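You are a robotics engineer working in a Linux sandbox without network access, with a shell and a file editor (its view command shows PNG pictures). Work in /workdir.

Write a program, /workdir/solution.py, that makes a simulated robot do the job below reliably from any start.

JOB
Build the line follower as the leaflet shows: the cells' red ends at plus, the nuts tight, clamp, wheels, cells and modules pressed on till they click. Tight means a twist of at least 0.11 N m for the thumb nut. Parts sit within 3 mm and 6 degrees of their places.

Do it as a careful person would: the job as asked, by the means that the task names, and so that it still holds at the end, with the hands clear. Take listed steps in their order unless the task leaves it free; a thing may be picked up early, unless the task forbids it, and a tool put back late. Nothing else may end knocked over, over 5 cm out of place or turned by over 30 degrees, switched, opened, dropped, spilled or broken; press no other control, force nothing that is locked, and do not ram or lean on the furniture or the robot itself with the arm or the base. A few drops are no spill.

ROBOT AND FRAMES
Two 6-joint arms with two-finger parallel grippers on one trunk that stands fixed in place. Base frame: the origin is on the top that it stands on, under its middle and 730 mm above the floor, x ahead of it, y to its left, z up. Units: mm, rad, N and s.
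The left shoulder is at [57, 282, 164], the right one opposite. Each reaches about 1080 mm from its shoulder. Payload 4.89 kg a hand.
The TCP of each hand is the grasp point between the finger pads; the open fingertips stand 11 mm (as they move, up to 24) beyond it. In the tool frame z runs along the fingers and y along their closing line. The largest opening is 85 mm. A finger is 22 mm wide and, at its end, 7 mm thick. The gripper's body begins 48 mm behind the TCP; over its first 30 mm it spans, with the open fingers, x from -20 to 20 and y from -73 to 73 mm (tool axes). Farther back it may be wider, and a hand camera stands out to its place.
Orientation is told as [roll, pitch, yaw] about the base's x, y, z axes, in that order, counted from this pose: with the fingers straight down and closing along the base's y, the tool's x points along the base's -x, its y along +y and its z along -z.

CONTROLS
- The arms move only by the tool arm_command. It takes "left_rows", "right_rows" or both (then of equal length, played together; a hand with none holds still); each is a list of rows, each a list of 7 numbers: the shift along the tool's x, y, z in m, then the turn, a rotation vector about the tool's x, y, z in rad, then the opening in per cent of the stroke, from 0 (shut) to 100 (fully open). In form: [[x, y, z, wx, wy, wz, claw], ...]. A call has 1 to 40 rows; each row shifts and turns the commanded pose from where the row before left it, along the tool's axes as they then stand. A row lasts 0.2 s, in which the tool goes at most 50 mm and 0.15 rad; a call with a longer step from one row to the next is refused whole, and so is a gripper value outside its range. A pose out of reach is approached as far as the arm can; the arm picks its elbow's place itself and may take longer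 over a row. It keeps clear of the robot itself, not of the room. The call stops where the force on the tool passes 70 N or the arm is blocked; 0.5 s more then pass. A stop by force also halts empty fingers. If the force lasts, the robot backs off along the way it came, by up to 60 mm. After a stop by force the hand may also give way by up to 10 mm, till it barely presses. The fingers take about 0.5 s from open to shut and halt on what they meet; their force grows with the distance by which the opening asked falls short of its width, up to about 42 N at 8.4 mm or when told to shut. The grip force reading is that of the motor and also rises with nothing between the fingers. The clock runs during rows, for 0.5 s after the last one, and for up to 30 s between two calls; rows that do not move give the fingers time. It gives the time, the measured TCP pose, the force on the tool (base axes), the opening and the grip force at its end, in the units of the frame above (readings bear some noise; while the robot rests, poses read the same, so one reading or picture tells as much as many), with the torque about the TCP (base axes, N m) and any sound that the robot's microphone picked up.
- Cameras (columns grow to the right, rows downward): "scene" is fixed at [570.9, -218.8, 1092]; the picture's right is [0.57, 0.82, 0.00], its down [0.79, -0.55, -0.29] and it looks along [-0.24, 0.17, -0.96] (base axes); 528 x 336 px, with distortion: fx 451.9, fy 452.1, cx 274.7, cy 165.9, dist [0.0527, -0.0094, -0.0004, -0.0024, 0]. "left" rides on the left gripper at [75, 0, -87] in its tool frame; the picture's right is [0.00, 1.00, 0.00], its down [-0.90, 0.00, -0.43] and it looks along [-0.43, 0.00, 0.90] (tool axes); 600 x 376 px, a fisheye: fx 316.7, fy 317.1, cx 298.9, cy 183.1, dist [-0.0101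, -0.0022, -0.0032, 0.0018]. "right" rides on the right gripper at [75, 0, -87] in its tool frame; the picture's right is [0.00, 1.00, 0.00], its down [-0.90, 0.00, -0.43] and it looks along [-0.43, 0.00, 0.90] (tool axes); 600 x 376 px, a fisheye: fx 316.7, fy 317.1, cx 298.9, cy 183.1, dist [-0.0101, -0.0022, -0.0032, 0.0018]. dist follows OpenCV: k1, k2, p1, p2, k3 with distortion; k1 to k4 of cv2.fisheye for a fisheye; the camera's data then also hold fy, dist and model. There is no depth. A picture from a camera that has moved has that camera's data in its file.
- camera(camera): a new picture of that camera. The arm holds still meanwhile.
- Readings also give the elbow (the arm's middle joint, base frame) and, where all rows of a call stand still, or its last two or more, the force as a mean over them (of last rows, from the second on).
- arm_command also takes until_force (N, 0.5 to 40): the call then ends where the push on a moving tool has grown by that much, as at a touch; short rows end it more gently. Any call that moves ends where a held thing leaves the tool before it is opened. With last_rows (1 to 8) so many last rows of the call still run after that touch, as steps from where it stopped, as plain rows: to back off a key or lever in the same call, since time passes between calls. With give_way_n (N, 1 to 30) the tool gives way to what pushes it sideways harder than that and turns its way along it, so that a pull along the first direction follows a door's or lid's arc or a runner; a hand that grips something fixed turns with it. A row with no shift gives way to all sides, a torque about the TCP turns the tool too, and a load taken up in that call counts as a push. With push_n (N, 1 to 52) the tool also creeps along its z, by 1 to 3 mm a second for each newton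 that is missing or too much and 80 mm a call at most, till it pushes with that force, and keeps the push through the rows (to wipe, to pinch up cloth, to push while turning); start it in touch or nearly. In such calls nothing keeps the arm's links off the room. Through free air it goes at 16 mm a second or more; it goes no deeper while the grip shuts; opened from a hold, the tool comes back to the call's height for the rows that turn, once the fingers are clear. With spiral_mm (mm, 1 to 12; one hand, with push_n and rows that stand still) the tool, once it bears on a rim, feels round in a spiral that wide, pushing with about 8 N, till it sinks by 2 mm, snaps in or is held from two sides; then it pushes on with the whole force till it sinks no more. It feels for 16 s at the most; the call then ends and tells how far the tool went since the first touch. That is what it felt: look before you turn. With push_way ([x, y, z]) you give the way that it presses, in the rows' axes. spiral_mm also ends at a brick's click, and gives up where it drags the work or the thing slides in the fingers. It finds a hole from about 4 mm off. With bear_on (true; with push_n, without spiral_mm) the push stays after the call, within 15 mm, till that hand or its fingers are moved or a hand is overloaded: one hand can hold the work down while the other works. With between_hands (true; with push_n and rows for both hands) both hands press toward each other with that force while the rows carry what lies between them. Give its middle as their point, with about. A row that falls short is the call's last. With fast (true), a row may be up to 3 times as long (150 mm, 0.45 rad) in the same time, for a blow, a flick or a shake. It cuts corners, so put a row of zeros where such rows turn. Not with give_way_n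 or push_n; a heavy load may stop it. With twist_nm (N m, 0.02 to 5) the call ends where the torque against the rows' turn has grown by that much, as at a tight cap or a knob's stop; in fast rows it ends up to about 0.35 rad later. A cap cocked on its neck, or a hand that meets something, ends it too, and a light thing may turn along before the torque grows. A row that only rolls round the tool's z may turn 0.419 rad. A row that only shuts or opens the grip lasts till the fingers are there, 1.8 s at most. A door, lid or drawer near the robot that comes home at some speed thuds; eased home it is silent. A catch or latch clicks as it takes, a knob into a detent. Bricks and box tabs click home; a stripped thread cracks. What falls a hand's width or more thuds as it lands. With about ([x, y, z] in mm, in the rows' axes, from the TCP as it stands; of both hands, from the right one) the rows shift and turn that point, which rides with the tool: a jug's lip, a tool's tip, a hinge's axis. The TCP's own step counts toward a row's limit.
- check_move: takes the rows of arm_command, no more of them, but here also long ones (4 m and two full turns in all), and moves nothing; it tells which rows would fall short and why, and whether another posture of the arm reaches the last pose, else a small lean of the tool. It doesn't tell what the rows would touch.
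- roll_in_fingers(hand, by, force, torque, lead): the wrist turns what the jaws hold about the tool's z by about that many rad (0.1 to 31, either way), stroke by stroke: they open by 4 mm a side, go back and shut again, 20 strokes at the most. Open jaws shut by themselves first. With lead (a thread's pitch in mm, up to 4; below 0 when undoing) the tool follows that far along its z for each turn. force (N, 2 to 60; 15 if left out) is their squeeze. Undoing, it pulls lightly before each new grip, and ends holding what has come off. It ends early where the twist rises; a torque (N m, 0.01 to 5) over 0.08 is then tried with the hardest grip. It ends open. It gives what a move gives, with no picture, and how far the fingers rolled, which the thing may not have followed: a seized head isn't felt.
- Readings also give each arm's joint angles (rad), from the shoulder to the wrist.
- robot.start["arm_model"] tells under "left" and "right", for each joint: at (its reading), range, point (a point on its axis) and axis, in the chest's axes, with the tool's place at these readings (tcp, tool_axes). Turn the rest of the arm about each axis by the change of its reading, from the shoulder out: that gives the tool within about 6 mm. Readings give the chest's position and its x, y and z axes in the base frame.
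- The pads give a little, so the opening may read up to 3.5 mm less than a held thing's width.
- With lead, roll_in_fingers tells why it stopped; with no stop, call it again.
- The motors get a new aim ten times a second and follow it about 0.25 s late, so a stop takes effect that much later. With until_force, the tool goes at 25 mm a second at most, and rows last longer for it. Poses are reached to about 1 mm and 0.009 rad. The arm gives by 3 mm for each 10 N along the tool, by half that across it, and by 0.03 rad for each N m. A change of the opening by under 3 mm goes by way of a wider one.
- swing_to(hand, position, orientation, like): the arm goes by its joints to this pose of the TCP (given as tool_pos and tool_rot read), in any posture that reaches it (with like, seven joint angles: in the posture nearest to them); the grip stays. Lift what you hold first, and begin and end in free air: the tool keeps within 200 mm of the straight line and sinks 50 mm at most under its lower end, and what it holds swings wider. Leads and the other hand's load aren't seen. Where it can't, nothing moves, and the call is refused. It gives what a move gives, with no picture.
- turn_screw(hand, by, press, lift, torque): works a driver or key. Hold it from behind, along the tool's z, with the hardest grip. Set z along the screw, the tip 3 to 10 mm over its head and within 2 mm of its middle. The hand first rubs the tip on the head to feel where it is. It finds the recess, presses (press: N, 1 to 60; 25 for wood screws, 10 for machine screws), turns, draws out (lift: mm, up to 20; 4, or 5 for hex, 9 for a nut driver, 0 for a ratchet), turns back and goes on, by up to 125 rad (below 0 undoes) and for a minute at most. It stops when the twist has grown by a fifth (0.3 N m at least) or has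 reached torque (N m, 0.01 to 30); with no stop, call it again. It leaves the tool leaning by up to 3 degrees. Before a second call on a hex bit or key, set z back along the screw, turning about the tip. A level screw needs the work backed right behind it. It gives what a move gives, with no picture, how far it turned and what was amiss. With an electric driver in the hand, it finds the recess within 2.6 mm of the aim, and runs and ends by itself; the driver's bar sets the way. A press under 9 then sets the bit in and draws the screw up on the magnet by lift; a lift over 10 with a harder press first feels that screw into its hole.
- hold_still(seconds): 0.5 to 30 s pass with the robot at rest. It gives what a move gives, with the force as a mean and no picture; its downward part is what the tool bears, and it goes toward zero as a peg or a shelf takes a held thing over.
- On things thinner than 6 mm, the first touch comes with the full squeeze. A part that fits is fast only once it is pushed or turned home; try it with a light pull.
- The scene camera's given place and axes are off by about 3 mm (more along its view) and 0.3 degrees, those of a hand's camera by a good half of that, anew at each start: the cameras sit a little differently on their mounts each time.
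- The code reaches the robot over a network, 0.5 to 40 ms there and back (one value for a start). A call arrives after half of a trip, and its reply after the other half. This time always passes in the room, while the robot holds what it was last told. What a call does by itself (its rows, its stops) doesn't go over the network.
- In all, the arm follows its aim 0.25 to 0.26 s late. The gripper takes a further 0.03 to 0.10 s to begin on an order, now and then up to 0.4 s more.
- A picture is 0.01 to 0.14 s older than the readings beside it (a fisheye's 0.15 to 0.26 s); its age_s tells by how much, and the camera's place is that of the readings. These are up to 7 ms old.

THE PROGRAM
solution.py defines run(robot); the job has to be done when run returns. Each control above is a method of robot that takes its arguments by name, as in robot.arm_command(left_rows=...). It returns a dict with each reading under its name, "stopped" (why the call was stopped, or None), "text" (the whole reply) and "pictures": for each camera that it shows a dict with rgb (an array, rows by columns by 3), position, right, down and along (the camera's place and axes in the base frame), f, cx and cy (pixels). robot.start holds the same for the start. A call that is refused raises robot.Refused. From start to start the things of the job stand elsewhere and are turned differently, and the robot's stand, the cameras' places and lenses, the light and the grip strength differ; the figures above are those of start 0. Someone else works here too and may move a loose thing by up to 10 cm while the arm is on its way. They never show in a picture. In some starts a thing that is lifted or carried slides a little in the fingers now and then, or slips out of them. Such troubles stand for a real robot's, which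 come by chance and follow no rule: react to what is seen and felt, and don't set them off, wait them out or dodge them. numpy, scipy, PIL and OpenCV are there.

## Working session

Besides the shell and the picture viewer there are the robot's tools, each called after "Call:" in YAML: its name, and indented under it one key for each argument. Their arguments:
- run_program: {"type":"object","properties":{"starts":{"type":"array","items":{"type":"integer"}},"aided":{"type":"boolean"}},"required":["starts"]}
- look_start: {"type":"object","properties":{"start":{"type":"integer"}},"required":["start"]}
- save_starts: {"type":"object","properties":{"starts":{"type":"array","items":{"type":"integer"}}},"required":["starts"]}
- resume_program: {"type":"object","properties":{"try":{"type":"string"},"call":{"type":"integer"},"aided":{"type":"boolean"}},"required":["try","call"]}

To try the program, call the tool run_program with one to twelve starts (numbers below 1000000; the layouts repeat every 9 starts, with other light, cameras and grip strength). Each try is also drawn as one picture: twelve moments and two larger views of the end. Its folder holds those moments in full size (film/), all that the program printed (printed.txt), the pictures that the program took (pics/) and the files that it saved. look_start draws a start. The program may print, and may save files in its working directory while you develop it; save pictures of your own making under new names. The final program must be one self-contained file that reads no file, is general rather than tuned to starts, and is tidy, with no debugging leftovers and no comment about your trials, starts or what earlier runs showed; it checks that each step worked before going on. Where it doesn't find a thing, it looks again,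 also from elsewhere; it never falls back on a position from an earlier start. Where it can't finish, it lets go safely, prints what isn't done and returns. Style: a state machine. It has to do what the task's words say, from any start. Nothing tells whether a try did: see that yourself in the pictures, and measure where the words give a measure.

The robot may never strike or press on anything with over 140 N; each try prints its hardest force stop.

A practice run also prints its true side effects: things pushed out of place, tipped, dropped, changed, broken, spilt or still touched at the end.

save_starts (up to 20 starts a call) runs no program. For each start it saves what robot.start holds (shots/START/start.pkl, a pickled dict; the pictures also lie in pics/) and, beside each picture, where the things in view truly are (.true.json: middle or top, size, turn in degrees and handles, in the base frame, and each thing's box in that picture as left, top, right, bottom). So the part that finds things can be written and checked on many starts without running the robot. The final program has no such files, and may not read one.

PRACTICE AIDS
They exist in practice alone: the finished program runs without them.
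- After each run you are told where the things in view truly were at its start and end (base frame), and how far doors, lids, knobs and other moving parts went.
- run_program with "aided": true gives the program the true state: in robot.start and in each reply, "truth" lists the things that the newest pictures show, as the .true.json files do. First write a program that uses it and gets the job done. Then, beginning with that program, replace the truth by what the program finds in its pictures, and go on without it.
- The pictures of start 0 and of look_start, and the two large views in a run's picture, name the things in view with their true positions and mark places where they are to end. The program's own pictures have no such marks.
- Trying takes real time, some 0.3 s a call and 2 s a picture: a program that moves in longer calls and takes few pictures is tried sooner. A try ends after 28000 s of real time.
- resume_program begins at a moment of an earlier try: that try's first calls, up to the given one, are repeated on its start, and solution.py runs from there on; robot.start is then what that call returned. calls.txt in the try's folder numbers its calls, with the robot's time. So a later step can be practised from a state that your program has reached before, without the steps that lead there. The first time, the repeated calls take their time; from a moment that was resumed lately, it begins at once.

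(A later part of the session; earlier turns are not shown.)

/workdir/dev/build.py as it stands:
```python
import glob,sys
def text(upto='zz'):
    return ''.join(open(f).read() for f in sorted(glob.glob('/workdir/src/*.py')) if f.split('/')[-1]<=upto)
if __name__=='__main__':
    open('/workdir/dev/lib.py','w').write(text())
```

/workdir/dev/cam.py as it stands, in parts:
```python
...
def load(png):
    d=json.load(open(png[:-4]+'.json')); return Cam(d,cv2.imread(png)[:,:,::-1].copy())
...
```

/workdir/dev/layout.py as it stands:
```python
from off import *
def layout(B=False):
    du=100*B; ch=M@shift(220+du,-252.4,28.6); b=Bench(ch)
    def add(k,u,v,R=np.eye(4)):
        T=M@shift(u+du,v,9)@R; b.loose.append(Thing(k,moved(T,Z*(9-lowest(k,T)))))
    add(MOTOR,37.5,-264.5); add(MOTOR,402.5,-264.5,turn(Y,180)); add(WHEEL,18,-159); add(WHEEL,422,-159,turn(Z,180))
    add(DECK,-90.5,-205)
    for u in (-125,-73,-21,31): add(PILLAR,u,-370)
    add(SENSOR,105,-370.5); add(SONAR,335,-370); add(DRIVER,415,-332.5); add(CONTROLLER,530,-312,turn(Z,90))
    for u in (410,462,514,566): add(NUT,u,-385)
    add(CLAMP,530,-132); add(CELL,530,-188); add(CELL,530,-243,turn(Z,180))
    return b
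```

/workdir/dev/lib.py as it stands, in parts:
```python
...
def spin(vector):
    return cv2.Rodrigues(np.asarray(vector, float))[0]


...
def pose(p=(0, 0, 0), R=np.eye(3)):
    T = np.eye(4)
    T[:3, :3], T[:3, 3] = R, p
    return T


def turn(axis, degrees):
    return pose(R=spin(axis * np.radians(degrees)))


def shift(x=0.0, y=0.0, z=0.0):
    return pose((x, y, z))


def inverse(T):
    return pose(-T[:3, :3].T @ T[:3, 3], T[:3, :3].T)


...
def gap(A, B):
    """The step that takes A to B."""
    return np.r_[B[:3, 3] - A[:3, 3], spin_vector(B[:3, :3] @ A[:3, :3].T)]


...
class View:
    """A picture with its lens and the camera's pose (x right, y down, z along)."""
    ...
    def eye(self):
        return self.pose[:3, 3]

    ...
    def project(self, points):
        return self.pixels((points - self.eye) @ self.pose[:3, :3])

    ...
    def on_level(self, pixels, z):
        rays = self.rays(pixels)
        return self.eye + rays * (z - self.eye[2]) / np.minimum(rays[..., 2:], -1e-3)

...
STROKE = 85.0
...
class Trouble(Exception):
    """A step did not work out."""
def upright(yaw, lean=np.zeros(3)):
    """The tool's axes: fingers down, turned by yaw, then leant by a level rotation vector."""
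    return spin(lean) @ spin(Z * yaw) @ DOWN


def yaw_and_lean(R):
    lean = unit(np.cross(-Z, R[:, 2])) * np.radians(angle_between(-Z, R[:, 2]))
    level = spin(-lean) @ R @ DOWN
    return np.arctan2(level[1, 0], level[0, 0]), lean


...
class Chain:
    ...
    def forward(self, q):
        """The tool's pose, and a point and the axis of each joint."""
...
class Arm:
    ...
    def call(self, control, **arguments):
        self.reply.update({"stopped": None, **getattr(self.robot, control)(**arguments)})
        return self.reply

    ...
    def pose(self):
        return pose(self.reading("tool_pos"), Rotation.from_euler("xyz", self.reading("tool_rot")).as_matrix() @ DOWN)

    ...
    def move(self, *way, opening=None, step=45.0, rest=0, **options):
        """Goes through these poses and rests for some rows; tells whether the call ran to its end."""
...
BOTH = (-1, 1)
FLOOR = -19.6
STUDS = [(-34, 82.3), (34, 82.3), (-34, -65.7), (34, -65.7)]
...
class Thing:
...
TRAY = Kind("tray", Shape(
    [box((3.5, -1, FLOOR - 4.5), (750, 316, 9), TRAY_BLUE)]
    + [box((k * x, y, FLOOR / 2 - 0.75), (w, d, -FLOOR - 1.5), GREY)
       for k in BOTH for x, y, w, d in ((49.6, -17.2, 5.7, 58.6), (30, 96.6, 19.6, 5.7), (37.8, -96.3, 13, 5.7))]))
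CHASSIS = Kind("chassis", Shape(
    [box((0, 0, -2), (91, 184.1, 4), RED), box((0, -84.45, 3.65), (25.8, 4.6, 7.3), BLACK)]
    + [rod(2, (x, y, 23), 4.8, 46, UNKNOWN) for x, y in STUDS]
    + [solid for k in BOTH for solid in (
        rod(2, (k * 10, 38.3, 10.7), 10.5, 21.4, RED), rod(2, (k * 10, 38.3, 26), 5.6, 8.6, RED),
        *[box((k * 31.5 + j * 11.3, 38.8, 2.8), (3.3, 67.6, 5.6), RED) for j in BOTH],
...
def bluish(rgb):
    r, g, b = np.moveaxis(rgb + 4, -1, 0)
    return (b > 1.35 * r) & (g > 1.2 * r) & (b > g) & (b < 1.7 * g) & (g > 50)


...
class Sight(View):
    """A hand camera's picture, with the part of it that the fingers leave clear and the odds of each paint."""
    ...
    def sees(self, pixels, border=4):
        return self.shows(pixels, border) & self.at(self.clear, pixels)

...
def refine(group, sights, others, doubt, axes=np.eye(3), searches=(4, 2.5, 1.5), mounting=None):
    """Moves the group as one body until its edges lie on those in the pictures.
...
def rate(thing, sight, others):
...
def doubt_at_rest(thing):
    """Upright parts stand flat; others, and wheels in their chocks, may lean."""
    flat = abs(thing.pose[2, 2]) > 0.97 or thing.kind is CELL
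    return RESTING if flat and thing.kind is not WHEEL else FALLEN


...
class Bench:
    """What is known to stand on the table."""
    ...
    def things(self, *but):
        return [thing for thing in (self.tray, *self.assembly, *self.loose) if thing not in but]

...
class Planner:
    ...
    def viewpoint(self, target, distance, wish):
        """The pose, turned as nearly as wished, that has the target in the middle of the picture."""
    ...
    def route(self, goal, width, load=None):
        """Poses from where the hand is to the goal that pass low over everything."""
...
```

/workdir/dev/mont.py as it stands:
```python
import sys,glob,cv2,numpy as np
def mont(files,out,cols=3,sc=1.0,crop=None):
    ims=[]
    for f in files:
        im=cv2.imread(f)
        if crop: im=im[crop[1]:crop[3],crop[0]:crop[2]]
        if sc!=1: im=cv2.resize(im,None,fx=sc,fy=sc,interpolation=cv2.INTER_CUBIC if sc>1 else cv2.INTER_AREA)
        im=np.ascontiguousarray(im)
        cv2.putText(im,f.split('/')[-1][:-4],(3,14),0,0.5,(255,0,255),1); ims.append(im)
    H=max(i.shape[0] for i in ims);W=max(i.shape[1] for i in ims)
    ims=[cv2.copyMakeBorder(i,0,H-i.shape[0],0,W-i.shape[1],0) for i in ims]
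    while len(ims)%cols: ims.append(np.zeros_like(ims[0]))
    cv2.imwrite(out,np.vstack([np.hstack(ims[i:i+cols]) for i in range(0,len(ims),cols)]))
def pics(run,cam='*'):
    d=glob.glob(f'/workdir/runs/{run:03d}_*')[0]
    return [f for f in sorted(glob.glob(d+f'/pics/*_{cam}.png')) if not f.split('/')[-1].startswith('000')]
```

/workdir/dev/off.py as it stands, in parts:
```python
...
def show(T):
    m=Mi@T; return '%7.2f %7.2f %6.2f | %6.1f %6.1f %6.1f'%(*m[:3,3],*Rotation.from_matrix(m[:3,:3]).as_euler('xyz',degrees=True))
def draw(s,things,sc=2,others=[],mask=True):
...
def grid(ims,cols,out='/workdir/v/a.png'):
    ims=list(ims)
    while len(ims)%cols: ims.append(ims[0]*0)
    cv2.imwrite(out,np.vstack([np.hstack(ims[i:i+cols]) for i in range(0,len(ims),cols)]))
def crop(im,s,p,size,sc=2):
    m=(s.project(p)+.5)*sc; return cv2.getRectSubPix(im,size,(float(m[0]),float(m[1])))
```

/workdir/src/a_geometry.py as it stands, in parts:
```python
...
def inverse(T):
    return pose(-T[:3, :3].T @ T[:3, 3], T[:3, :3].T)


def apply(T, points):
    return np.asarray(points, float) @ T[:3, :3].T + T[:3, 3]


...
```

```bash
cd /workdir; cat >> src/f_search.py <<'E'


def red_plates(view):
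    """Where a red plate of the chassis' size shows on blue, as poses that may be half a turn off."""
    r, g, b = np.moveaxis(view.rgb, -1, 0)
    red = cv2.morphologyEx(((r > 1.7 * g) & (r > 1.7 * b) & (r > 50)).astype(np.uint8), cv2.MORPH_OPEN, np.ones((2, 2)))
    count, labels = cv2.connectedComponents(cv2.morphologyEx(red, cv2.MORPH_CLOSE, np.ones((11, 11))))
    found = []
    for k in np.flatnonzero(np.bincount(labels.ravel(), minlength=count)[1:] > 300) + 1:
        patch = (labels == k).astype(np.uint8)
        points = view.on_level(np.argwhere(patch)[:, ::-1].astype(float), PLATE_HEIGHT)[:, :2]
        centre, (wide, long), heading = cv2.minAreaRect(points.astype(np.float32))
        round_it = bluish(view.rgb)[cv2.dilate(patch, np.ones((21, 21))) > patch].mean()
        if 65 < min(wide, long) < 150 < max(wide, long) < 250 and round_it > 0.25:
            found.append((round_it, shift(*centre, PLATE_HEIGHT) @ turn(Z, heading + 90 * (wide > long))))
    return [T for _, T in sorted(found, key=lambda pair: -pair[0])]
E
sed -i 's/^FLOOR = -19.6/PLATE_HEIGHT, FLOOR = 28.6, -19.6/' src/d_kit.py
cat > src/h_job.py <<'E'


# ------------------------------------------------------------------------------------------------
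# The job: each state does one thing, checks it, and returns the next state.
# ------------------------------------------------------------------------------------------------

SEATED = (3, 3, 0.15, 0.15, 0.15, 2)


class Build:
    def __init__(self, robot):
        self.robot, self.arm = robot, Arm(robot, "right")
        self.camera = inverse(self.arm.pose) @ View(robot.start["pictures"]["right"]).given
        self.mounting = np.eye(4)
        self.bench = self.planner = self.held = None

    def travel(self, goal, opening=None):
        arm = self.arm
        way = self.planner.route(goal, max(arm.width, opening or 0), self.held)
        if not arm.move(*way, opening=opening, rest=3):
            raise Trouble("the arm was stopped on its way")

    def look(self):
        data = self.arm.call("camera", camera="right")["pictures"]["right"]
        return Sight(data, self.arm.pose, self.arm.width, self.mounting, self.bench.things())

    def look_at(self, target, distance, wish=None):
        wish = upright(yaw_and_lean(self.arm.pose[:3, :3])[0]) if wish is None else wish
        self.travel(self.planner.viewpoint(target, distance, wish), STROKE)
        return self.look()

    def make_room(self):
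        """Folds the left wrist up, so that the right hand has the whole tray."""
        left = Arm(self.robot, "left")
        start = left.joints
        folded = np.minimum(start + [0, 0, 0, 0.45, 1.3, 0], left.chain.range[:, 1] - 0.08)
        to_tool = left.aim @ inverse(left.chain.forward(start)[0])
        left.move(*[to_tool @ left.chain.forward(q)[0] for q in np.linspace(start, folded, 11)[1:]], rest=1)
        return self.find_kit

    def find_kit(self):
        """Finds the chassis in the scene's picture, and then from above which way round it lies."""
        for guess in red_plates(View(self.arm.call("camera", camera="scene")["pictures"]["scene"])):
            self.bench = Bench(guess)
            self.planner = Planner(self.arm, self.bench, self.camera)
            sight = self.look_at(guess[:3, 3], 290)
            rated = []
            for place, heading in itertools.product([guess] + red_plates(sight)[:1], (0, 180)):
                chassis = Thing(CHASSIS, place @ turn(Z, heading))
                refine([chassis], [sight], [], (20, 20, 5, 0.5, 0.5, 10), searches=(12, 8, 5, 3, 1.5))
                rated.append((rate(chassis, sight, [Thing(TRAY, chassis.pose)]), chassis))
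            rating, chassis = max(rated, key=lambda pair: pair[0].gain * pair[0].edges)
            print(rated and [r for r, _ in rated])
            if rating.good:
                self.bench.tray.pose = self.bench.chassis.pose = chassis.pose
                return self.calibrate
        raise Trouble("the kit was not found")

    def calibrate(self):
        """Measures the chassis from all sides, and with it how the camera sits on the hand."""
        bench, sights = self.bench, []
        yaw = yaw_and_lean(self.arm.pose[:3, :3])[0]
        for heading, pitch, distance in ((-90, 22, 170), (-90, -15, 230), (0, -20, 170), (0, 22, 230),
                                         (90, 22, 170), (90, -15, 230)):
            wish = upright(yaw + np.radians(heading)) @ spin(Y * np.radians(pitch))
            sights.append(self.look_at(bench.chassis.place, distance, wish))
        self.mounting = refine([bench.chassis], sights, [bench.tray], (10, 10, 10, 0.2, 0.2, 5),
                               searches=(6, 4, 2.5, 1.5), mounting=self.mounting)
        bench.tray.pose = bench.chassis.pose
        if np.median([rate(bench.chassis, sight, [bench.tray]).edges for sight in sights]) < 0.5:
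            raise Trouble("the chassis could not be measured")
        return self.survey

    def survey(self):
        """Looks along the tray for the parts."""
        bench = self.bench
        along = bench.tray.pose[:3, 0] * np.sign(bench.tray.pose[:3, 0] @ (bench.tray.place - self.arm.chain.point[0]))
        wish = upright(np.arctan2(along[1], along[0]))
        for distance in np.linspace(370, -270, 7):
            self.look_at(bench.tray.place + along * distance + Z * FLOOR, 220, wish)
        return None


def run(robot):
    state = Build(robot).make_room
    while state:
        state = state()
E
python dev/build.py; cat > dev/t6.py <<'E'
from off import *
for s in range(18):
    st=pickle.load(open(f'/workdir/shots/{s}/start.pkl','rb'))
    print(s,[show(T) for T in red_plates(View(st['pictures']['scene']))])
E
cd dev; python t6.py
cat > /workdir/solution.py <<'E'
import sys,pickle; sys.path.insert(0,'/workdir/dev')
from lib import *
np.set_printoptions(precision=2,suppress=True,linewidth=170)
def run(robot):
    F=open('log.txt','w')
    import lib; lib.print=lambda *a: print(*a,file=F,flush=True)
    b=Build(robot); S=[]; look=b.look
    def l():
        s=look(); S.append((b.arm.reply['pictures']['right'],b.arm.pose,b.arm.width)); return s
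    b.look=l
    state=b.make_room
    try:
        while state: lib.print(state.__name__,b.arm.reply['t']); state=state()
    finally:
        lib.print(b.bench.chassis.pose,gap(np.eye(4),b.mounting))
        pickle.dump(dict(S=S,mount=b.mounting,chassis=b.bench.chassis.pose),open('data.pkl','wb'))
E
```

```text
0 [' 225.47 -249.75  28.60 |    0.0    0.0   -0.4']
1 [' 217.97 -251.99  28.60 |    0.0    0.0    0.0']
2 [' 322.40 -255.06  28.60 |    0.0    0.0   -0.4']
3 [' 225.12 -258.18  28.60 |    0.0    0.0   -0.2']
4 [' 224.13 -255.29  28.60 |    0.0    0.0    0.7']
5 [' 319.60 -255.57  28.60 |    0.0    0.0    0.5']
6 [' 223.18 -251.37  28.60 |    0.0    0.0    0.5']
7 [' 218.17 -255.57  28.60 |    0.0    0.0    0.5']
8 [' 219.21 -254.17  28.60 |    0.0    0.0    0.1']
9 [' 222.84 -254.80  28.60 |    0.0    0.0    0.5']
10 [' 226.24 -251.04  28.60 |    0.0    0.0   -0.3']
11 [' 319.60 -253.45  28.60 |    0.0    0.0    0.1']
12 [' 219.31 -257.48  28.60 |    0.0    0.0    0.2']
13 [' 218.69 -253.23  28.60 |    0.0    0.0   -0.1']
14 [' 324.57 -245.82  28.60 |    0.0    0.0    0.2']
15 [' 222.22 -252.52  28.60 |    0.0    0.0    0.2']
16 [' 221.46 -252.46  28.60 |    0.0    0.0   -0.3']
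17 [' 225.87 -250.87  28.60 |    0.0    0.0    0.8']
```

```bash
cd /workdir; python - <<'E'
p='/workdir/src/h_job.py'; s=open(p).read()
s=s.replace('''            self.bench = Bench(guess)
''','''            self.bench = Bench(guess @ turn(Z, 180 * (apply(inverse(guess), self.arm.aim[:3, 3])[1] > 0)))
''')
open(p,'w').write(s)
E
python dev/build.py
```

```text
(no output)
```

Call:
run_program:
  starts: [1,2]

```text
start 1: the program crashed; ended at 30 s after 23 calls; force stops 0; side effects: none; picture: runs/016_start1/film.png
truly, at the start (base frame, mm): drive motor middle [203.0, -171.0, 20.0], turned 135.0 degrees; drive motor middle [482.0, 108.0, 20.0], turned 135.0 degrees; top deck middle [81.0, -209.0, 17.0], turned 45.0 degrees; deck pillar middle [173.0, -350.0, 27.0], turned 45.0 degrees; deck pillar middle [210.0, -313.0, 27.0], turned 45.0 degrees; deck pillar middle [247.0, -276.0, 27.0], turned 45.0 degrees; deck pillar middle [284.0, -240.0, 27.0], turned 45.0 degrees; motor clamp middle [468.0, 281.0, 14.0], turned 45.0 degrees; drive wheel middle [125.0, -100.0, 37.0], turned 135.0 degrees; drive wheel middle [411.0, 186.0, 37.0], turned 135.0 degrees; robot cell middle [508.0, 242.0, 18.0], turned 45.0 degrees; robot cell middle [547.0, 203.0, 18.0], turned -135.0 degrees; line sensor middle [336.0, -187.0, 15.0], turned 45.0 degrees; thumb nut middle [562.0, 18.0, 16.0], turned 45.0 degrees; thumb nut middle [599.0, 54.0, 16.0], turned 45.0 degrees; thumb nut middle [636.0, 91.0, 16.0], turned 45.0 degrees
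truly, at the end (base frame, mm): drive motor middle [203.0, -171.0, 20.0], turned 135.0 degrees; drive motor middle [482.0, 108.0, 20.0], turned 135.0 degrees; top deck middle [81.0, -209.0, 17.0], turned 45.0 degrees; deck pillar middle [210.0, -313.0, 27.0], turned 45.0 degrees; deck pillar middle [247.0, -276.0, 27.0], turned 45.0 degrees; deck pillar middle [284.0, -240.0, 27.0], turned 45.0 degrees; motor clamp middle [468.0, 281.0, 14.0], turned 45.0 degrees; drive wheel middle [125.0, -100.0, 37.0], turned 135.0 degrees; drive wheel middle [411.0, 186.0, 37.0], turned 135.0 degrees; robot cell middle [508.0, 242.0, 18.0], turned 45.0 degrees; robot cell middle [547.0, 203.0, 18.0], turned -135.0 degrees; line sensor middle [336.0, -187.0, 15.0], turned 45.0 degrees; thumb nut middle [562.0, 18.0, 16.0], turned 45.0 degrees; thumb nut middle [599.0, 54.0, 16.0], turned 45.0 degrees; thumb nut middle [636.0, 91.0, 16.0], turned 45.0 degrees; thumb nut middle [672.0, 128.0, 16.0], turned 45.0 degrees
Traceback (most recent call last):
  File "solution.py", line 13, in run
    while state: lib.print(state.__name__,b.arm.reply['t']); state=state()
                                                                   ~~~~~^^
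  File "/workdir/dev/lib.py", line 1141, in calibrate
    raise Trouble("the chassis could not be measured")
lib.Trouble: the chassis could not be measured

start 2: the program crashed; ended at 31 s after 23 calls; force stops 0; side effects: none; picture: runs/016_start2/film.png
truly, at the start (base frame, mm): drive motor middle [274.0, -100.0, 20.0], turned 135.0 degrees; drive motor middle [553.0, 179.0, 20.0], turned 135.0 degrees; top deck middle [152.0, -138.0, 17.0], turned 45.0 degrees; deck pillar middle [244.0, -279.0, 27.0], turned 45.0 degrees; deck pillar middle [281.0, -243.0, 27.0], turned 45.0 degrees; deck pillar middle [317.0, -206.0, 27.0], turned 45.0 degrees; deck pillar middle [354.0, -169.0, 27.0], turned 45.0 degrees; motor clamp middle [539.0, 352.0, 14.0], turned 45.0 degrees; drive wheel middle [196.0, -30.0, 37.0], turned 135.0 degrees; drive wheel middle [482.0, 257.0, 37.0], turned 135.0 degrees; robot cell middle [578.0, 313.0, 18.0], turned 45.0 degrees; robot cell middle [617.0, 274.0, 18.0], turned -135.0 degrees; line sensor middle [407.0, -117.0, 15.0], turned 45.0 degrees; thumb nut middle [633.0, 88.0, 16.0], turned 45.0 degrees; thumb nut middle [670.0, 125.0, 16.0], turned 45.0 degrees; thumb nut middle [706.0, 162.0, 16.0], turned 45.0 degrees
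truly, at the end (base frame, mm): drive motor middle [274.0, -100.0, 20.0], turned 135.0 degrees; drive motor middle [553.0, 179.0, 20.0], turned 135.0 degrees; top deck middle [152.0, -138.0, 17.0], turned 45.0 degrees; deck pillar middle [244.0, -279.0, 27.0], turned 45.0 degrees; deck pillar middle [281.0, -243.0, 27.0], turned 45.0 degrees; deck pillar middle [317.0, -206.0, 27.0], turned 45.0 degrees; deck pillar middle [354.0, -169.0, 27.0], turned 45.0 degrees; motor clamp middle [539.0, 352.0, 14.0], turned 45.0 degrees; drive wheel middle [196.0, -30.0, 37.0], turned 135.0 degrees; drive wheel middle [482.0, 257.0, 37.0], turned 135.0 degrees; robot cell middle [578.0, 313.0, 18.0], turned 45.0 degrees; robot cell middle [617.0, 274.0, 18.0], turned -135.0 degrees; line sensor middle [407.0, -117.0, 15.0], turned 45.0 degrees; thumb nut middle [633.0, 88.0, 16.0], turned 45.0 degrees; thumb nut middle [670.0, 125.0, 16.0], turned 45.0 degrees; thumb nut middle [706.0, 162.0, 16.0], turned 45.0 degrees
Traceback (most recent call last):
  File "solution.py", line 13, in run
    while state: lib.print(state.__name__,b.arm.reply['t']); state=state()
                                                                   ~~~~~^^
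  File "/workdir/dev/lib.py", line 1141, in calibrate
    raise Trouble("the chassis could not be measured")
lib.Trouble: the chassis could not be measured
```

```bash
cd /workdir; for d in $(ls -d runs/* | tail -2); do echo $d; cat $d/log.txt | cut -c1-400; done
```

```text
runs/016_start1
make_room 0.0
find_kit 0.0
[Rating(seen=np.float64(1.0), paint=np.float64(0.927461139896373), edges=np.float64(0.8218793828892006), gain=np.float64(48713.16572783149)), Rating(seen=np.float64(1.0), paint=np.float64(0.7454545454545455), edges=np.float64(0.15558343789209536), gain=np.float64(37871.2476906248)), Rating(seen=np.float64(1.0), paint=np.float64(0.927461139896373), edges=np.float64(0.824438202247191), gain=np.float
calibrate 8.0
[[ 36607.88   -712.08    467.78    336.44]
 [756403.42 670314.62  29649.05    -25.49]
 [ 19848.16  17920.11    794.13     29.58]
 [     0.        0.        0.        1.  ]] [ 0.04  0.05 -0.01 -0.   -0.    0.  ]
runs/016_start2
make_room 0.0
find_kit 0.0
[Rating(seen=np.float64(1.0), paint=np.float64(0.9302325581395349), edges=np.float64(0.787292817679558), gain=np.float64(48726.662374971085)), Rating(seen=np.float64(1.0), paint=np.float64(0.7610389610389611), edges=np.float64(0.1662531017369727), gain=np.float64(38981.77229050118)), Rating(seen=np.float64(1.0), paint=np.float64(0.9302325581395349), edges=np.float64(0.7939142461964038), gain=np.fl
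calibrate 8.1
[[ -1.03  -3.8    0.54 404.03]
 [  2.06   6.69  -0.71  46.16]
 [ -0.14  -0.91   0.54  27.11]
 [  0.     0.     0.     1.  ]] [-0.23 -0.05 -3.27 -0.   -0.    0.  ]
```

```bash
cd /workdir; python - <<'E'
p='/workdir/src/a_geometry.py'; s=open(p).read()
s=s.replace("    return pose(-T[:3, :3].T @ T[:3, 3], T[:3, :3].T)","    return np.linalg.inv(T)")
open(p,'w').write(s)
p='/workdir/src/h_job.py'; s=open(p).read()
s=s.replace("            print(rated and [r for r, _ in rated])\n","")
open(p,'w').write(s)
E
python dev/build.py
```

```text
(no output)
```

Call:
run_program:
  starts: [1,2,3,4,5,7,8]

```text
start 1: the program ran to its end; ended at 54 s after 44 calls; force stops 0; side effects: none; picture: runs/017_start1/film.png
truly, at the start (base frame, mm): drive motor middle [203.0, -171.0, 20.0], turned 135.0 degrees; drive motor middle [482.0, 108.0, 20.0], turned 135.0 degrees; top deck middle [81.0, -209.0, 17.0], turned 45.0 degrees; deck pillar middle [173.0, -350.0, 27.0], turned 45.0 degrees; deck pillar middle [210.0, -313.0, 27.0], turned 45.0 degrees; deck pillar middle [247.0, -276.0, 27.0], turned 45.0 degrees; deck pillar middle [284.0, -240.0, 27.0], turned 45.0 degrees; motor clamp middle [468.0, 281.0, 14.0], turned 45.0 degrees; drive wheel middle [125.0, -100.0, 37.0], turned 135.0 degrees; drive wheel middle [411.0, 186.0, 37.0], turned 135.0 degrees; robot cell middle [508.0, 242.0, 18.0], turned 45.0 degrees; robot cell middle [547.0, 203.0, 18.0], turned -135.0 degrees; line sensor middle [336.0, -187.0, 15.0], turned 45.0 degrees; thumb nut middle [562.0, 18.0, 16.0], turned 45.0 degrees; thumb nut middle [599.0, 54.0, 16.0], turned 45.0 degrees; thumb nut middle [636.0, 91.0, 16.0], turned 45.0 degrees
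truly, at the end (base frame, mm): drive motor middle [203.0, -171.0, 20.0], turned 135.0 degrees; drive motor middle [482.0, 108.0, 20.0], turned 135.0 degrees; top deck middle [81.0, -209.0, 17.0], turned 45.0 degrees; deck pillar middle [173.0, -350.0, 27.0], turned 45.0 degrees; deck pillar middle [210.0, -313.0, 27.0], turned 45.0 degrees; deck pillar middle [247.0, -276.0, 27.0], turned 45.0 degrees; deck pillar middle [284.0, -240.0, 27.0], turned 45.0 degrees; motor clamp middle [468.0, 281.0, 14.0], turned 45.0 degrees; drive wheel middle [125.0, -100.0, 37.0], turned 135.0 degrees; drive wheel middle [411.0, 186.0, 37.0], turned 135.0 degrees; robot cell middle [508.0, 242.0, 18.0], turned 45.0 degrees; robot cell middle [547.0, 203.0, 18.0], turned -135.0 degrees; line sensor middle [336.0, -187.0, 15.0], turned 45.0 degrees; thumb nut middle [562.0, 18.0, 16.0], turned 45.0 degrees; thumb nut middle [599.0, 54.0, 16.0], turned 45.0 degrees; thumb nut middle [636.0, 91.0, 16.0], turned 45.0 degrees

start 2: the program ran to its end; ended at 55 s after 44 calls; force stops 0; side effects: none; picture: runs/017_start2/film.png
truly, at the start (base frame, mm): drive motor middle [274.0, -100.0, 20.0], turned 135.0 degrees; drive motor middle [553.0, 179.0, 20.0], turned 135.0 degrees; top deck middle [152.0, -138.0, 17.0], turned 45.0 degrees; deck pillar middle [244.0, -279.0, 27.0], turned 45.0 degrees; deck pillar middle [281.0, -243.0, 27.0], turned 45.0 degrees; deck pillar middle [317.0, -206.0, 27.0], turned 45.0 degrees; deck pillar middle [354.0, -169.0, 27.0], turned 45.0 degrees; motor clamp middle [539.0, 352.0, 14.0], turned 45.0 degrees; drive wheel middle [196.0, -30.0, 37.0], turned 135.0 degrees; drive wheel middle [482.0, 257.0, 37.0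], turned 135.0 degrees; robot cell middle [578.0, 313.0, 18.0], turned 45.0 degrees; robot cell middle [617.0, 274.0, 18.0], turned -135.0 degrees; line sensor middle [407.0, -117.0, 15.0], turned 45.0 degrees; thumb nut middle [633.0, 88.0, 16.0], turned 45.0 degrees; thumb nut middle [670.0, 125.0, 16.0], turned 45.0 degrees; thumb nut middle [706.0, 162.0, 16.0], turned 45.0 degrees
truly, at the end (base frame, mm): drive motor middle [274.0, -100.0, 20.0], turned 135.0 degrees; drive motor middle [553.0, 179.0, 20.0], turned 135.0 degrees; top deck middle [152.0, -138.0, 17.0], turned 45.0 degrees; deck pillar middle [244.0, -279.0, 27.0], turned 45.0 degrees; deck pillar middle [281.0, -243.0, 27.0], turned 45.0 degrees; deck pillar middle [317.0, -206.0, 27.0], turned 45.0 degrees; deck pillar middle [354.0, -169.0, 27.0], turned 45.0 degrees; motor clamp middle [539.0, 352.0, 14.0], turned 45.0 degrees; drive wheel middle [196.0, -30.0, 37.0], turned 135.0 degrees; drive wheel middle [482.0, 257.0, 37.0], turned 135.0 degrees; robot cell middle [578.0, 313.0, 18.0], turned 45.0 degrees; robot cell middle [617.0, 274.0, 18.0], turned -135.0 degrees; line sensor middle [407.0, -117.0, 15.0], turned 45.0 degrees; thumb nut middle [633.0, 88.0, 16.0], turned 45.0 degrees; thumb nut middle [670.0, 125.0, 16.0], turned 45.0 degrees; thumb nut middle [706.0, 162.0, 16.0], turned 45.0 degrees

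start 3: the program ran to its end; ended at 55 s after 44 calls; force stops 0; side effects: none; picture: runs/017_start3/film.png
truly, at the start (base frame, mm): drive motor middle [203.0, -171.0, 20.0], turned 135.0 degrees; drive motor middle [482.0, 108.0, 20.0], turned 135.0 degrees; top deck middle [81.0, -209.0, 17.0], turned 45.0 degrees; deck pillar middle [173.0, -350.0, 27.0], turned 45.0 degrees; deck pillar middle [210.0, -313.0, 27.0], turned 45.0 degrees; deck pillar middle [247.0, -276.0, 27.0], turned 45.0 degrees; deck pillar middle [284.0, -240.0, 27.0], turned 45.0 degrees; motor clamp middle [468.0, 281.0, 14.0], turned 45.0 degrees; drive wheel middle [125.0, -100.0, 37.0], turned 135.0 degrees; drive wheel middle [411.0, 186.0, 37.0], turned 135.0 degrees; robot cell middle [508.0, 242.0, 18.0], turned 45.0 degrees; robot cell middle [547.0, 203.0, 18.0], turned -135.0 degrees; line sensor middle [336.0, -187.0, 15.0], turned 45.0 degrees; thumb nut middle [562.0, 18.0, 16.0], turned 45.0 degrees; thumb nut middle [599.0, 54.0, 16.0], turned 45.0 degrees; thumb nut middle [636.0, 91.0, 16.0], turned 45.0 degrees
truly, at the end (base frame, mm): drive motor middle [203.0, -171.0, 20.0], turned 135.0 degrees; drive motor middle [482.0, 108.0, 20.0], turned 135.0 degrees; top deck middle [81.0, -209.0, 17.0], turned 45.0 degrees; deck pillar middle [173.0, -350.0, 27.0], turned 45.0 degrees; deck pillar middle [210.0, -313.0, 27.0], turned 45.0 degrees; deck pillar middle [247.0, -276.0, 27.0], turned 45.0 degrees; deck pillar middle [284.0, -240.0, 27.0], turned 45.0 degrees; motor clamp middle [468.0, 281.0, 14.0], turned 45.0 degrees; drive wheel middle [125.0, -100.0, 37.0], turned 135.0 degrees; drive wheel middle [411.0, 186.0, 37.0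], turned 135.0 degrees; robot cell middle [508.0, 242.0, 18.0], turned 45.0 degrees; robot cell middle [547.0, 203.0, 18.0], turned -135.0 degrees; line sensor middle [336.0, -187.0, 15.0], turned 45.0 degrees; thumb nut middle [562.0, 18.0, 16.0], turned 45.0 degrees; thumb nut middle [599.0, 54.0, 16.0], turned 45.0 degrees; thumb nut middle [636.0, 91.0, 16.0], turned 45.0 degrees

start 4: the program ran to its end; ended at 56 s after 44 calls; force stops 0; side effects: none; picture: runs/017_start4/film.png
truly, at the start (base frame, mm): drive motor middle [203.0, -171.0, 20.0], turned 135.0 degrees; drive motor middle [482.0, 108.0, 20.0], turned 135.0 degrees; top deck middle [81.0, -209.0, 17.0], turned 45.0 degrees; deck pillar middle [173.0, -350.0, 27.0], turned 45.0 degrees; deck pillar middle [210.0, -313.0, 27.0], turned 45.0 degrees; deck pillar middle [247.0, -276.0, 27.0], turned 45.0 degrees; deck pillar middle [284.0, -240.0, 27.0], turned 45.0 degrees; motor clamp middle [468.0, 281.0, 14.0], turned 45.0 degrees; drive wheel middle [125.0, -100.0, 37.0], turned 135.0 degrees; drive wheel middle [411.0, 186.0, 37.0], turned 135.0 degrees; robot cell middle [508.0, 242.0, 18.0], turned 45.0 degrees; robot cell middle [547.0, 203.0, 18.0], turned -135.0 degrees; line sensor middle [336.0, -187.0, 15.0], turned 45.0 degrees; thumb nut middle [562.0, 18.0, 16.0], turned 45.0 degrees; thumb nut middle [599.0, 54.0, 16.0], turned 45.0 degrees; thumb nut middle [636.0, 91.0, 16.0], turned 45.0 degrees
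truly, at the end (base frame, mm): drive motor middle [203.0, -171.0, 20.0], turned 135.0 degrees; drive motor middle [482.0, 108.0, 20.0], turned 135.0 degrees; top deck middle [81.0, -209.0, 17.0], turned 45.0 degrees; deck pillar middle [173.0, -350.0, 27.0], turned 45.0 degrees; deck pillar middle [210.0, -313.0, 27.0], turned 45.0 degrees; deck pillar middle [247.0, -276.0, 27.0], turned 45.0 degrees; deck pillar middle [284.0, -240.0, 27.0], turned 45.0 degrees; motor clamp middle [468.0, 281.0, 14.0], turned 45.0 degrees; drive wheel middle [125.0, -100.0, 37.0], turned 135.0 degrees; drive wheel middle [411.0, 186.0, 37.0], turned 135.0 degrees; robot cell middle [508.0, 242.0, 18.0], turned 45.0 degrees; robot cell middle [547.0, 203.0, 18.0], turned -135.0 degrees; line sensor middle [336.0, -187.0, 15.0], turned 45.0 degrees; thumb nut middle [562.0, 18.0, 16.0], turned 45.0 degrees; thumb nut middle [599.0, 54.0, 16.0], turned 45.0 degrees; thumb nut middle [636.0, 91.0, 16.0], turned 45.0 degrees

start 5: the program ran to its end; ended at 54 s after 44 calls; force stops 0; side effects: none; picture: runs/017_start5/film.png
truly, at the start (base frame, mm): drive motor middle [274.0, -100.0, 20.0], turned 135.0 degrees; drive motor middle [553.0, 179.0, 20.0], turned 135.0 degrees; top deck middle [152.0, -138.0, 17.0], turned 45.0 degrees; deck pillar middle [244.0, -279.0, 27.0], turned 45.0 degrees; deck pillar middle [281.0, -243.0, 27.0], turned 45.0 degrees; deck pillar middle [317.0, -206.0, 27.0], turned 45.0 degrees; deck pillar middle [354.0, -169.0, 27.0], turned 45.0 degrees; motor clamp middle [539.0, 352.0, 14.0], turned 45.0 degrees; drive wheel middle [196.0, -30.0, 37.0], turned 135.0 degrees; drive wheel middle [482.0, 257.0, 37.0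], turned 135.0 degrees; robot cell middle [578.0, 313.0, 18.0], turned 45.0 degrees; robot cell middle [617.0, 274.0, 18.0], turned -135.0 degrees; line sensor middle [407.0, -117.0, 15.0], turned 45.0 degrees; thumb nut middle [633.0, 88.0, 16.0], turned 45.0 degrees; thumb nut middle [670.0, 125.0, 16.0], turned 45.0 degrees; thumb nut middle [706.0, 162.0, 16.0], turned 45.0 degrees
truly, at the end (base frame, mm): drive motor middle [274.0, -100.0, 20.0], turned 135.0 degrees; drive motor middle [553.0, 179.0, 20.0], turned 135.0 degrees; top deck middle [152.0, -138.0, 17.0], turned 45.0 degrees; deck pillar middle [244.0, -279.0, 27.0], turned 45.0 degrees; deck pillar middle [281.0, -243.0, 27.0], turned 45.0 degrees; deck pillar middle [317.0, -206.0, 27.0], turned 45.0 degrees; deck pillar middle [354.0, -169.0, 27.0], turned 45.0 degrees; motor clamp middle [539.0, 352.0, 14.0], turned 45.0 degrees; drive wheel middle [196.0, -30.0, 37.0], turned 135.0 degrees; drive wheel middle [482.0, 257.0, 37.0], turned 135.0 degrees; robot cell middle [578.0, 313.0, 18.0], turned 45.0 degrees; robot cell middle [617.0, 274.0, 18.0], turned -135.0 degrees; line sensor middle [407.0, -117.0, 15.0], turned 45.0 degrees; thumb nut middle [633.0, 88.0, 16.0], turned 45.0 degrees; thumb nut middle [670.0, 125.0, 16.0], turned 45.0 degrees; thumb nut middle [706.0, 162.0, 16.0], turned 45.0 degrees

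start 7: the program ran to its end; ended at 56 s after 44 calls; force stops 0; side effects: none; picture: runs/017_start7/film.png
truly, at the start (base frame, mm): drive motor middle [203.0, -171.0, 20.0], turned 135.0 degrees; drive motor middle [482.0, 108.0, 20.0], turned 135.0 degrees; top deck middle [81.0, -209.0, 17.0], turned 45.0 degrees; deck pillar middle [173.0, -350.0, 27.0], turned 45.0 degrees; deck pillar middle [210.0, -313.0, 27.0], turned 45.0 degrees; deck pillar middle [247.0, -276.0, 27.0], turned 45.0 degrees; deck pillar middle [284.0, -240.0, 27.0], turned 45.0 degrees; motor clamp middle [468.0, 281.0, 14.0], turned 45.0 degrees; drive wheel middle [125.0, -100.0, 37.0], turned 135.0 degrees; drive wheel middle [411.0, 186.0, 37.0], turned 135.0 degrees; robot cell middle [508.0, 242.0, 18.0], turned 45.0 degrees; robot cell middle [547.0, 203.0, 18.0], turned -135.0 degrees; line sensor middle [336.0, -187.0, 15.0], turned 45.0 degrees; thumb nut middle [562.0, 18.0, 16.0], turned 45.0 degrees; thumb nut middle [599.0, 54.0, 16.0], turned 45.0 degrees; thumb nut middle [636.0, 91.0, 16.0], turned 45.0 degrees
truly, at the end (base frame, mm): drive motor middle [203.0, -171.0, 20.0], turned 135.0 degrees; drive motor middle [482.0, 108.0, 20.0], turned 135.0 degrees; top deck middle [81.0, -209.0, 17.0], turned 45.0 degrees; deck pillar middle [173.0, -350.0, 27.0], turned 45.0 degrees; deck pillar middle [210.0, -313.0, 27.0], turned 45.0 degrees; deck pillar middle [247.0, -276.0, 27.0], turned 45.0 degrees; deck pillar middle [284.0, -240.0, 27.0], turned 45.0 degrees; motor clamp middle [468.0, 281.0, 14.0], turned 45.0 degrees; drive wheel middle [125.0, -100.0, 37.0], turned 135.0 degrees; drive wheel middle [411.0, 186.0, 37.0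], turned 135.0 degrees; robot cell middle [508.0, 242.0, 18.0], turned 45.0 degrees; robot cell middle [547.0, 203.0, 18.0], turned -135.0 degrees; line sensor middle [336.0, -187.0, 15.0], turned 45.0 degrees; thumb nut middle [562.0, 18.0, 16.0], turned 45.0 degrees; thumb nut middle [599.0, 54.0, 16.0], turned 45.0 degrees; thumb nut middle [636.0, 91.0, 16.0], turned 45.0 degrees

start 8: the program ran to its end; ended at 55 s after 44 calls; force stops 0; side effects: none; picture: runs/017_start8/film.png
truly, at the start (base frame, mm): drive motor middle [203.0, -171.0, 20.0], turned 135.0 degrees; drive motor middle [482.0, 108.0, 20.0], turned 135.0 degrees; top deck middle [81.0, -209.0, 17.0], turned 45.0 degrees; deck pillar middle [173.0, -350.0, 27.0], turned 45.0 degrees; deck pillar middle [210.0, -313.0, 27.0], turned 45.0 degrees; deck pillar middle [247.0, -276.0, 27.0], turned 45.0 degrees; deck pillar middle [284.0, -240.0, 27.0], turned 45.0 degrees; motor clamp middle [468.0, 281.0, 14.0], turned 45.0 degrees; drive wheel middle [125.0, -100.0, 37.0], turned 135.0 degrees; drive wheel middle [411.0, 186.0, 37.0], turned 135.0 degrees; robot cell middle [508.0, 242.0, 18.0], turned 45.0 degrees; robot cell middle [547.0, 203.0, 18.0], turned -135.0 degrees; line sensor middle [336.0, -187.0, 15.0], turned 45.0 degrees; thumb nut middle [562.0, 18.0, 16.0], turned 45.0 degrees; thumb nut middle [599.0, 54.0, 16.0], turned 45.0 degrees; thumb nut middle [636.0, 91.0, 16.0], turned 45.0 degrees
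truly, at the end (base frame, mm): drive motor middle [203.0, -171.0, 20.0], turned 135.0 degrees; drive motor middle [482.0, 108.0, 20.0], turned 135.0 degrees; top deck middle [81.0, -209.0, 17.0], turned 45.0 degrees; deck pillar middle [173.0, -350.0, 27.0], turned 45.0 degrees; deck pillar middle [210.0, -313.0, 27.0], turned 45.0 degrees; deck pillar middle [247.0, -276.0, 27.0], turned 45.0 degrees; deck pillar middle [284.0, -240.0, 27.0], turned 45.0 degrees; motor clamp middle [468.0, 281.0, 14.0], turned 45.0 degrees; drive wheel middle [125.0, -100.0, 37.0], turned 135.0 degrees; drive wheel middle [411.0, 186.0, 37.0], turned 135.0 degrees; robot cell middle [508.0, 242.0, 18.0], turned 45.0 degrees; robot cell middle [547.0, 203.0, 18.0], turned -135.0 degrees; line sensor middle [336.0, -187.0, 15.0], turned 45.0 degrees; thumb nut middle [562.0, 18.0, 16.0], turned 45.0 degrees; thumb nut middle [599.0, 54.0, 16.0], turned 45.0 degrees; thumb nut middle [636.0, 91.0, 16.0], turned 45.0 degrees
```

```bash
cd /workdir; for d in $(ls -d runs/017*); do echo $d; cat $d/log.txt | cut -c1-200 | tr '\n' ' '; echo; done
```

```text
runs/017_start1
make_room 0.0 find_kit 0.0 calibrate 8.0 survey 30.3 [[  0.71  -0.71   0.   335.44]  [  0.71   0.71  -0.   -23.18]  [ -0.     0.     1.    28.66]  [  0.     0.     0.     1.  ]] [ 0.14 -1.29  1.68 -0.    0.01  0.  ] 
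runs/017_start2
make_room 0.0 find_kit 0.0 calibrate 8.1 survey 31.0 [[  0.71  -0.71   0.   405.08]  [  0.71   0.71  -0.    46.32]  [ -0.     0.     1.    28.71]  [  0.     0.     0.     1.  ]] [-1.13 -0.28 -1.04 -0.01  0.    0.  ] 
runs/017_start3
make_room 0.0 find_kit 0.0 calibrate 8.0 survey 31.1 [[  0.71  -0.7    0.   333.63]  [  0.7    0.71  -0.   -24.27]  [ -0.     0.     1.    28.64]  [  0.     0.     0.     1.  ]] [ 2.52 -1.71  0.63 -0.   -0.    0.  ] 
runs/017_start4
make_room 0.0 find_kit 0.0 calibrate 9.0 survey 32.4 [[  0.71  -0.71   0.   333.48]  [  0.71   0.71  -0.   -23.89]  [ -0.     0.     1.    28.62]  [  0.     0.     0.     1.  ]] [-0.1  -1.45 -2.69 -0.    0.   -0.  ] 
runs/017_start5
make_room 0.0 find_kit 0.0 calibrate 7.2 survey 30.2 [[  0.71  -0.71   0.   404.52]  [  0.71   0.71  -0.    47.64]  [  0.     0.     1.    28.43]  [  0.     0.     0.     1.  ]] [ 2.49  0.15  2.3  -0.    0.    0.  ] 
runs/017_start7
make_room 0.0 find_kit 0.0 calibrate 8.7 survey 31.9 [[  0.71  -0.71   0.   334.02]  [  0.71   0.71  -0.   -23.27]  [ -0.     0.     1.    28.37]  [  0.     0.     0.     1.  ]] [-1.16 -0.21 -3.54 -0.    0.    0.  ] 
runs/017_start8
make_room 0.0 find_kit 0.0 calibrate 8.3 survey 31.6 [[  0.71  -0.71   0.   334.66]  [  0.71   0.71  -0.   -22.5 ]  [  0.     0.     1.    28.67]  [  0.     0.     0.     1.  ]] [ 1.83 -4.16  0.19 -0.01 -0.    0.  ] 
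```

```bash
cd /workdir/dev; cat >> off.py <<'E'
def load(run,start,things=None):
    d=pickle.load(open(glob.glob(f'/workdir/runs/{run:03d}_start{start}')[0]+'/data.pkl','rb'))
    b=Bench(d['chassis']); return b,[Sight(p,T,w,d['mount'],b.things()) for p,T,w in d['S']]
E
cat > t7.py <<'E'
from off import *
for s in (1,3,4,7,8): print([ (t['centre'],t['yaw']) for t in json.load(open(f'/workdir/shots/{s}/pics/000_scene.true.json'))['things'] if 'chassis' in t['name']])
b,S=load(17,3); _,S2=load(17,8); _,S3=load(17,5)
grid([s.rgb[:,:,::-1].astype(np.uint8) for s in [S[7],S[8],S[9],S[11],S[12],S[13],S2[8],S2[12],S3[13]]],3)
E
python t7.py
```

```text
[]
[]
[]
[]
[]
```

View /workdir/v/a.png

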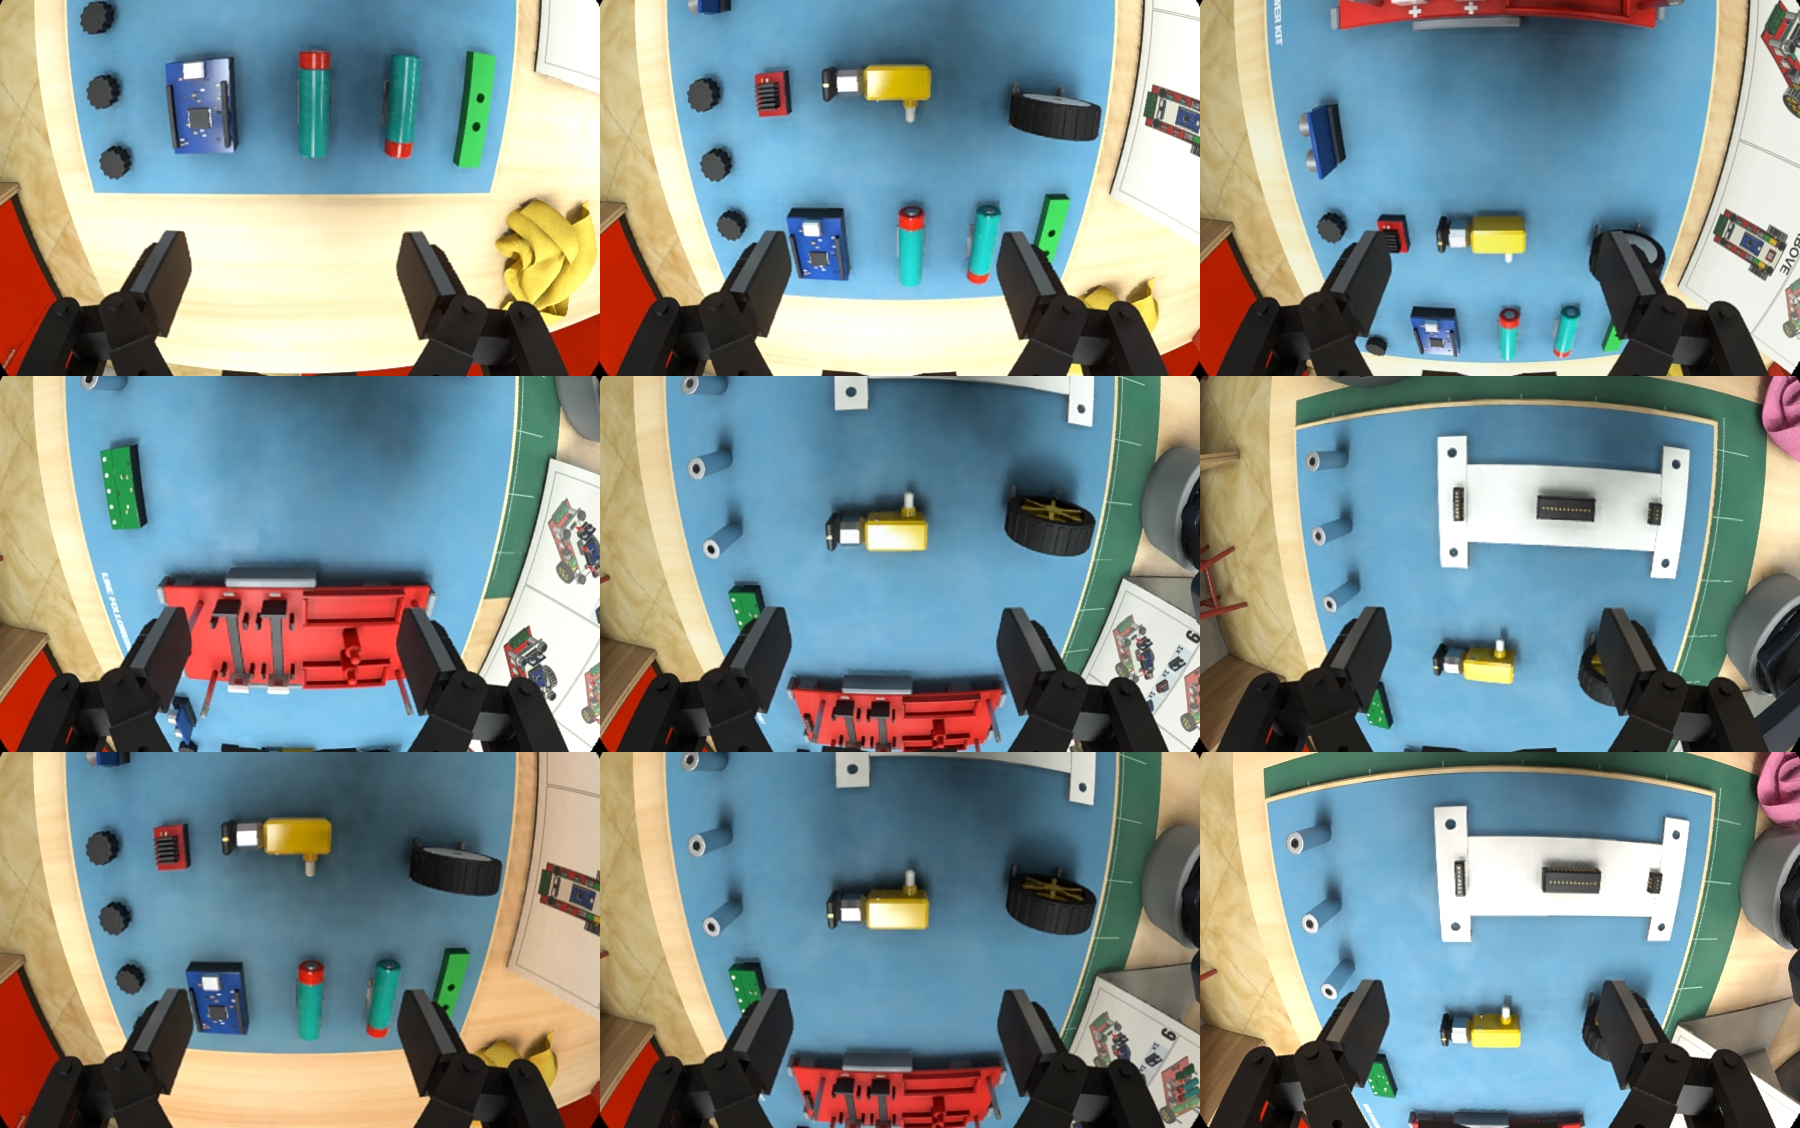

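```bash
cd /workdir/dev; export OMP_NUM_THREADS=1; cat > t8.py <<'E'
from layout import *
b=layout(1); m=np.load('m2.npy')
S=[sight(f,b.things(),m) for f in pics(7)]
ims=[]
for th in b.loose:
    V=[s for s in S if s.sees(s.project(apply(th.pose,th.kind.shape.skin[::7]))).mean()>.9 and np.linalg.norm(s.eye-th.place)<230]
    refine([th],V,b.things(th),doubt_at_rest(th),searches=(4,3,2,1.5))
    R=[rate(th,s,b.things(th)) for s in V]
    print('%-13s'%th.kind.name,show(th.pose),len(V),'paint %.2f edges %.2f'%(np.mean([r.paint for r in R]),np.mean([r.edges for r in R])))
    th.V=V
pickle.dump([t.pose for t in b.loose],open('poses7.pkl','wb'))
for th in [b.loose[i] for i in (2,3,6,14,12,18)]:
    V=sorted(th.V,key=lambda s:np.linalg.norm(s.eye-th.place))[:5]
    for s in (V*5)[:5]:
        sc=330/(th.kind.shape.reach*2.0*316/np.linalg.norm(s.eye-th.place)); sc=int(max(2,min(6,sc)))
        ims.append(crop(draw(s,[th],sc,mask=False),s,th.place,(330,230),sc))
grid(ims,5)
E
python t8.py
```

```text
motor          137.01 -264.56  20.02 |   -0.0    0.0   -0.5 9 paint 0.56 edges 0.20
motor          500.51 -264.95  20.03 | -180.0    0.0 -180.0 6 paint 0.52 edges 0.17
wheel          116.69 -159.86  36.58 |    0.3    2.4    0.0 14 paint 0.87 edges 0.84
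wheel          521.06 -159.31  36.14 |    2.2    1.8 -179.5 1 paint 0.80 edges 0.79
top deck         9.23 -205.67  16.40 |    0.0   -0.0   -0.0 6 paint 0.97 edges 0.88
pillar         -25.65 -370.33  27.10 |    0.0   -0.0    4.9 1 paint 0.98 edges 0.71
pillar          26.18 -370.65  26.99 |   -0.0    0.0    2.2 4 paint 0.97 edges 0.53
pillar          78.26 -370.65  26.97 |   -0.0    0.0   -2.0 6 paint 0.99 edges 0.57
pillar         130.20 -370.60  26.93 |    0.0    0.0    1.3 6 paint 0.98 edges 0.57
line sensor    204.38 -370.94  15.49 |   -0.1    0.1    0.1 5 paint 0.85 edges 0.83
sonar          434.12 -369.77  24.46 |    0.2    0.0    0.3 6 paint 0.82 edges 0.63
motor driver   514.20 -332.54  19.00 |    0.0   -0.0    0.1 10 paint 0.80 edges 0.91
controller     629.22 -312.61  20.12 |    0.2    0.1   89.9 8 paint 0.80 edges 0.62
thumb nut      509.29 -385.55  15.82 |    0.0   -0.0    3.9 10 paint 0.78 edges 0.61
thumb nut      561.21 -385.58  15.80 |    0.0    0.0   -4.6 11 paint 0.77 edges 0.63
thumb nut      613.09 -385.53  15.88 |   -0.0    0.0   -1.6 7 paint 0.74 edges 0.63
thumb nut      664.89 -385.57  15.93 |    0.0    0.0    0.2 3 paint 0.75 edges 0.65
clamp          629.22 -132.41  14.07 |    0.0    0.0    0.1 3 paint 0.88 edges 0.97
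cell           627.96 -188.43  18.06 |    0.0    0.1   -0.1 6 paint 0.84 edges 0.72
cell           630.31 -243.53  17.92 |    0.0    0.1  180.0 6 paint 0.86 edges 0.66
```

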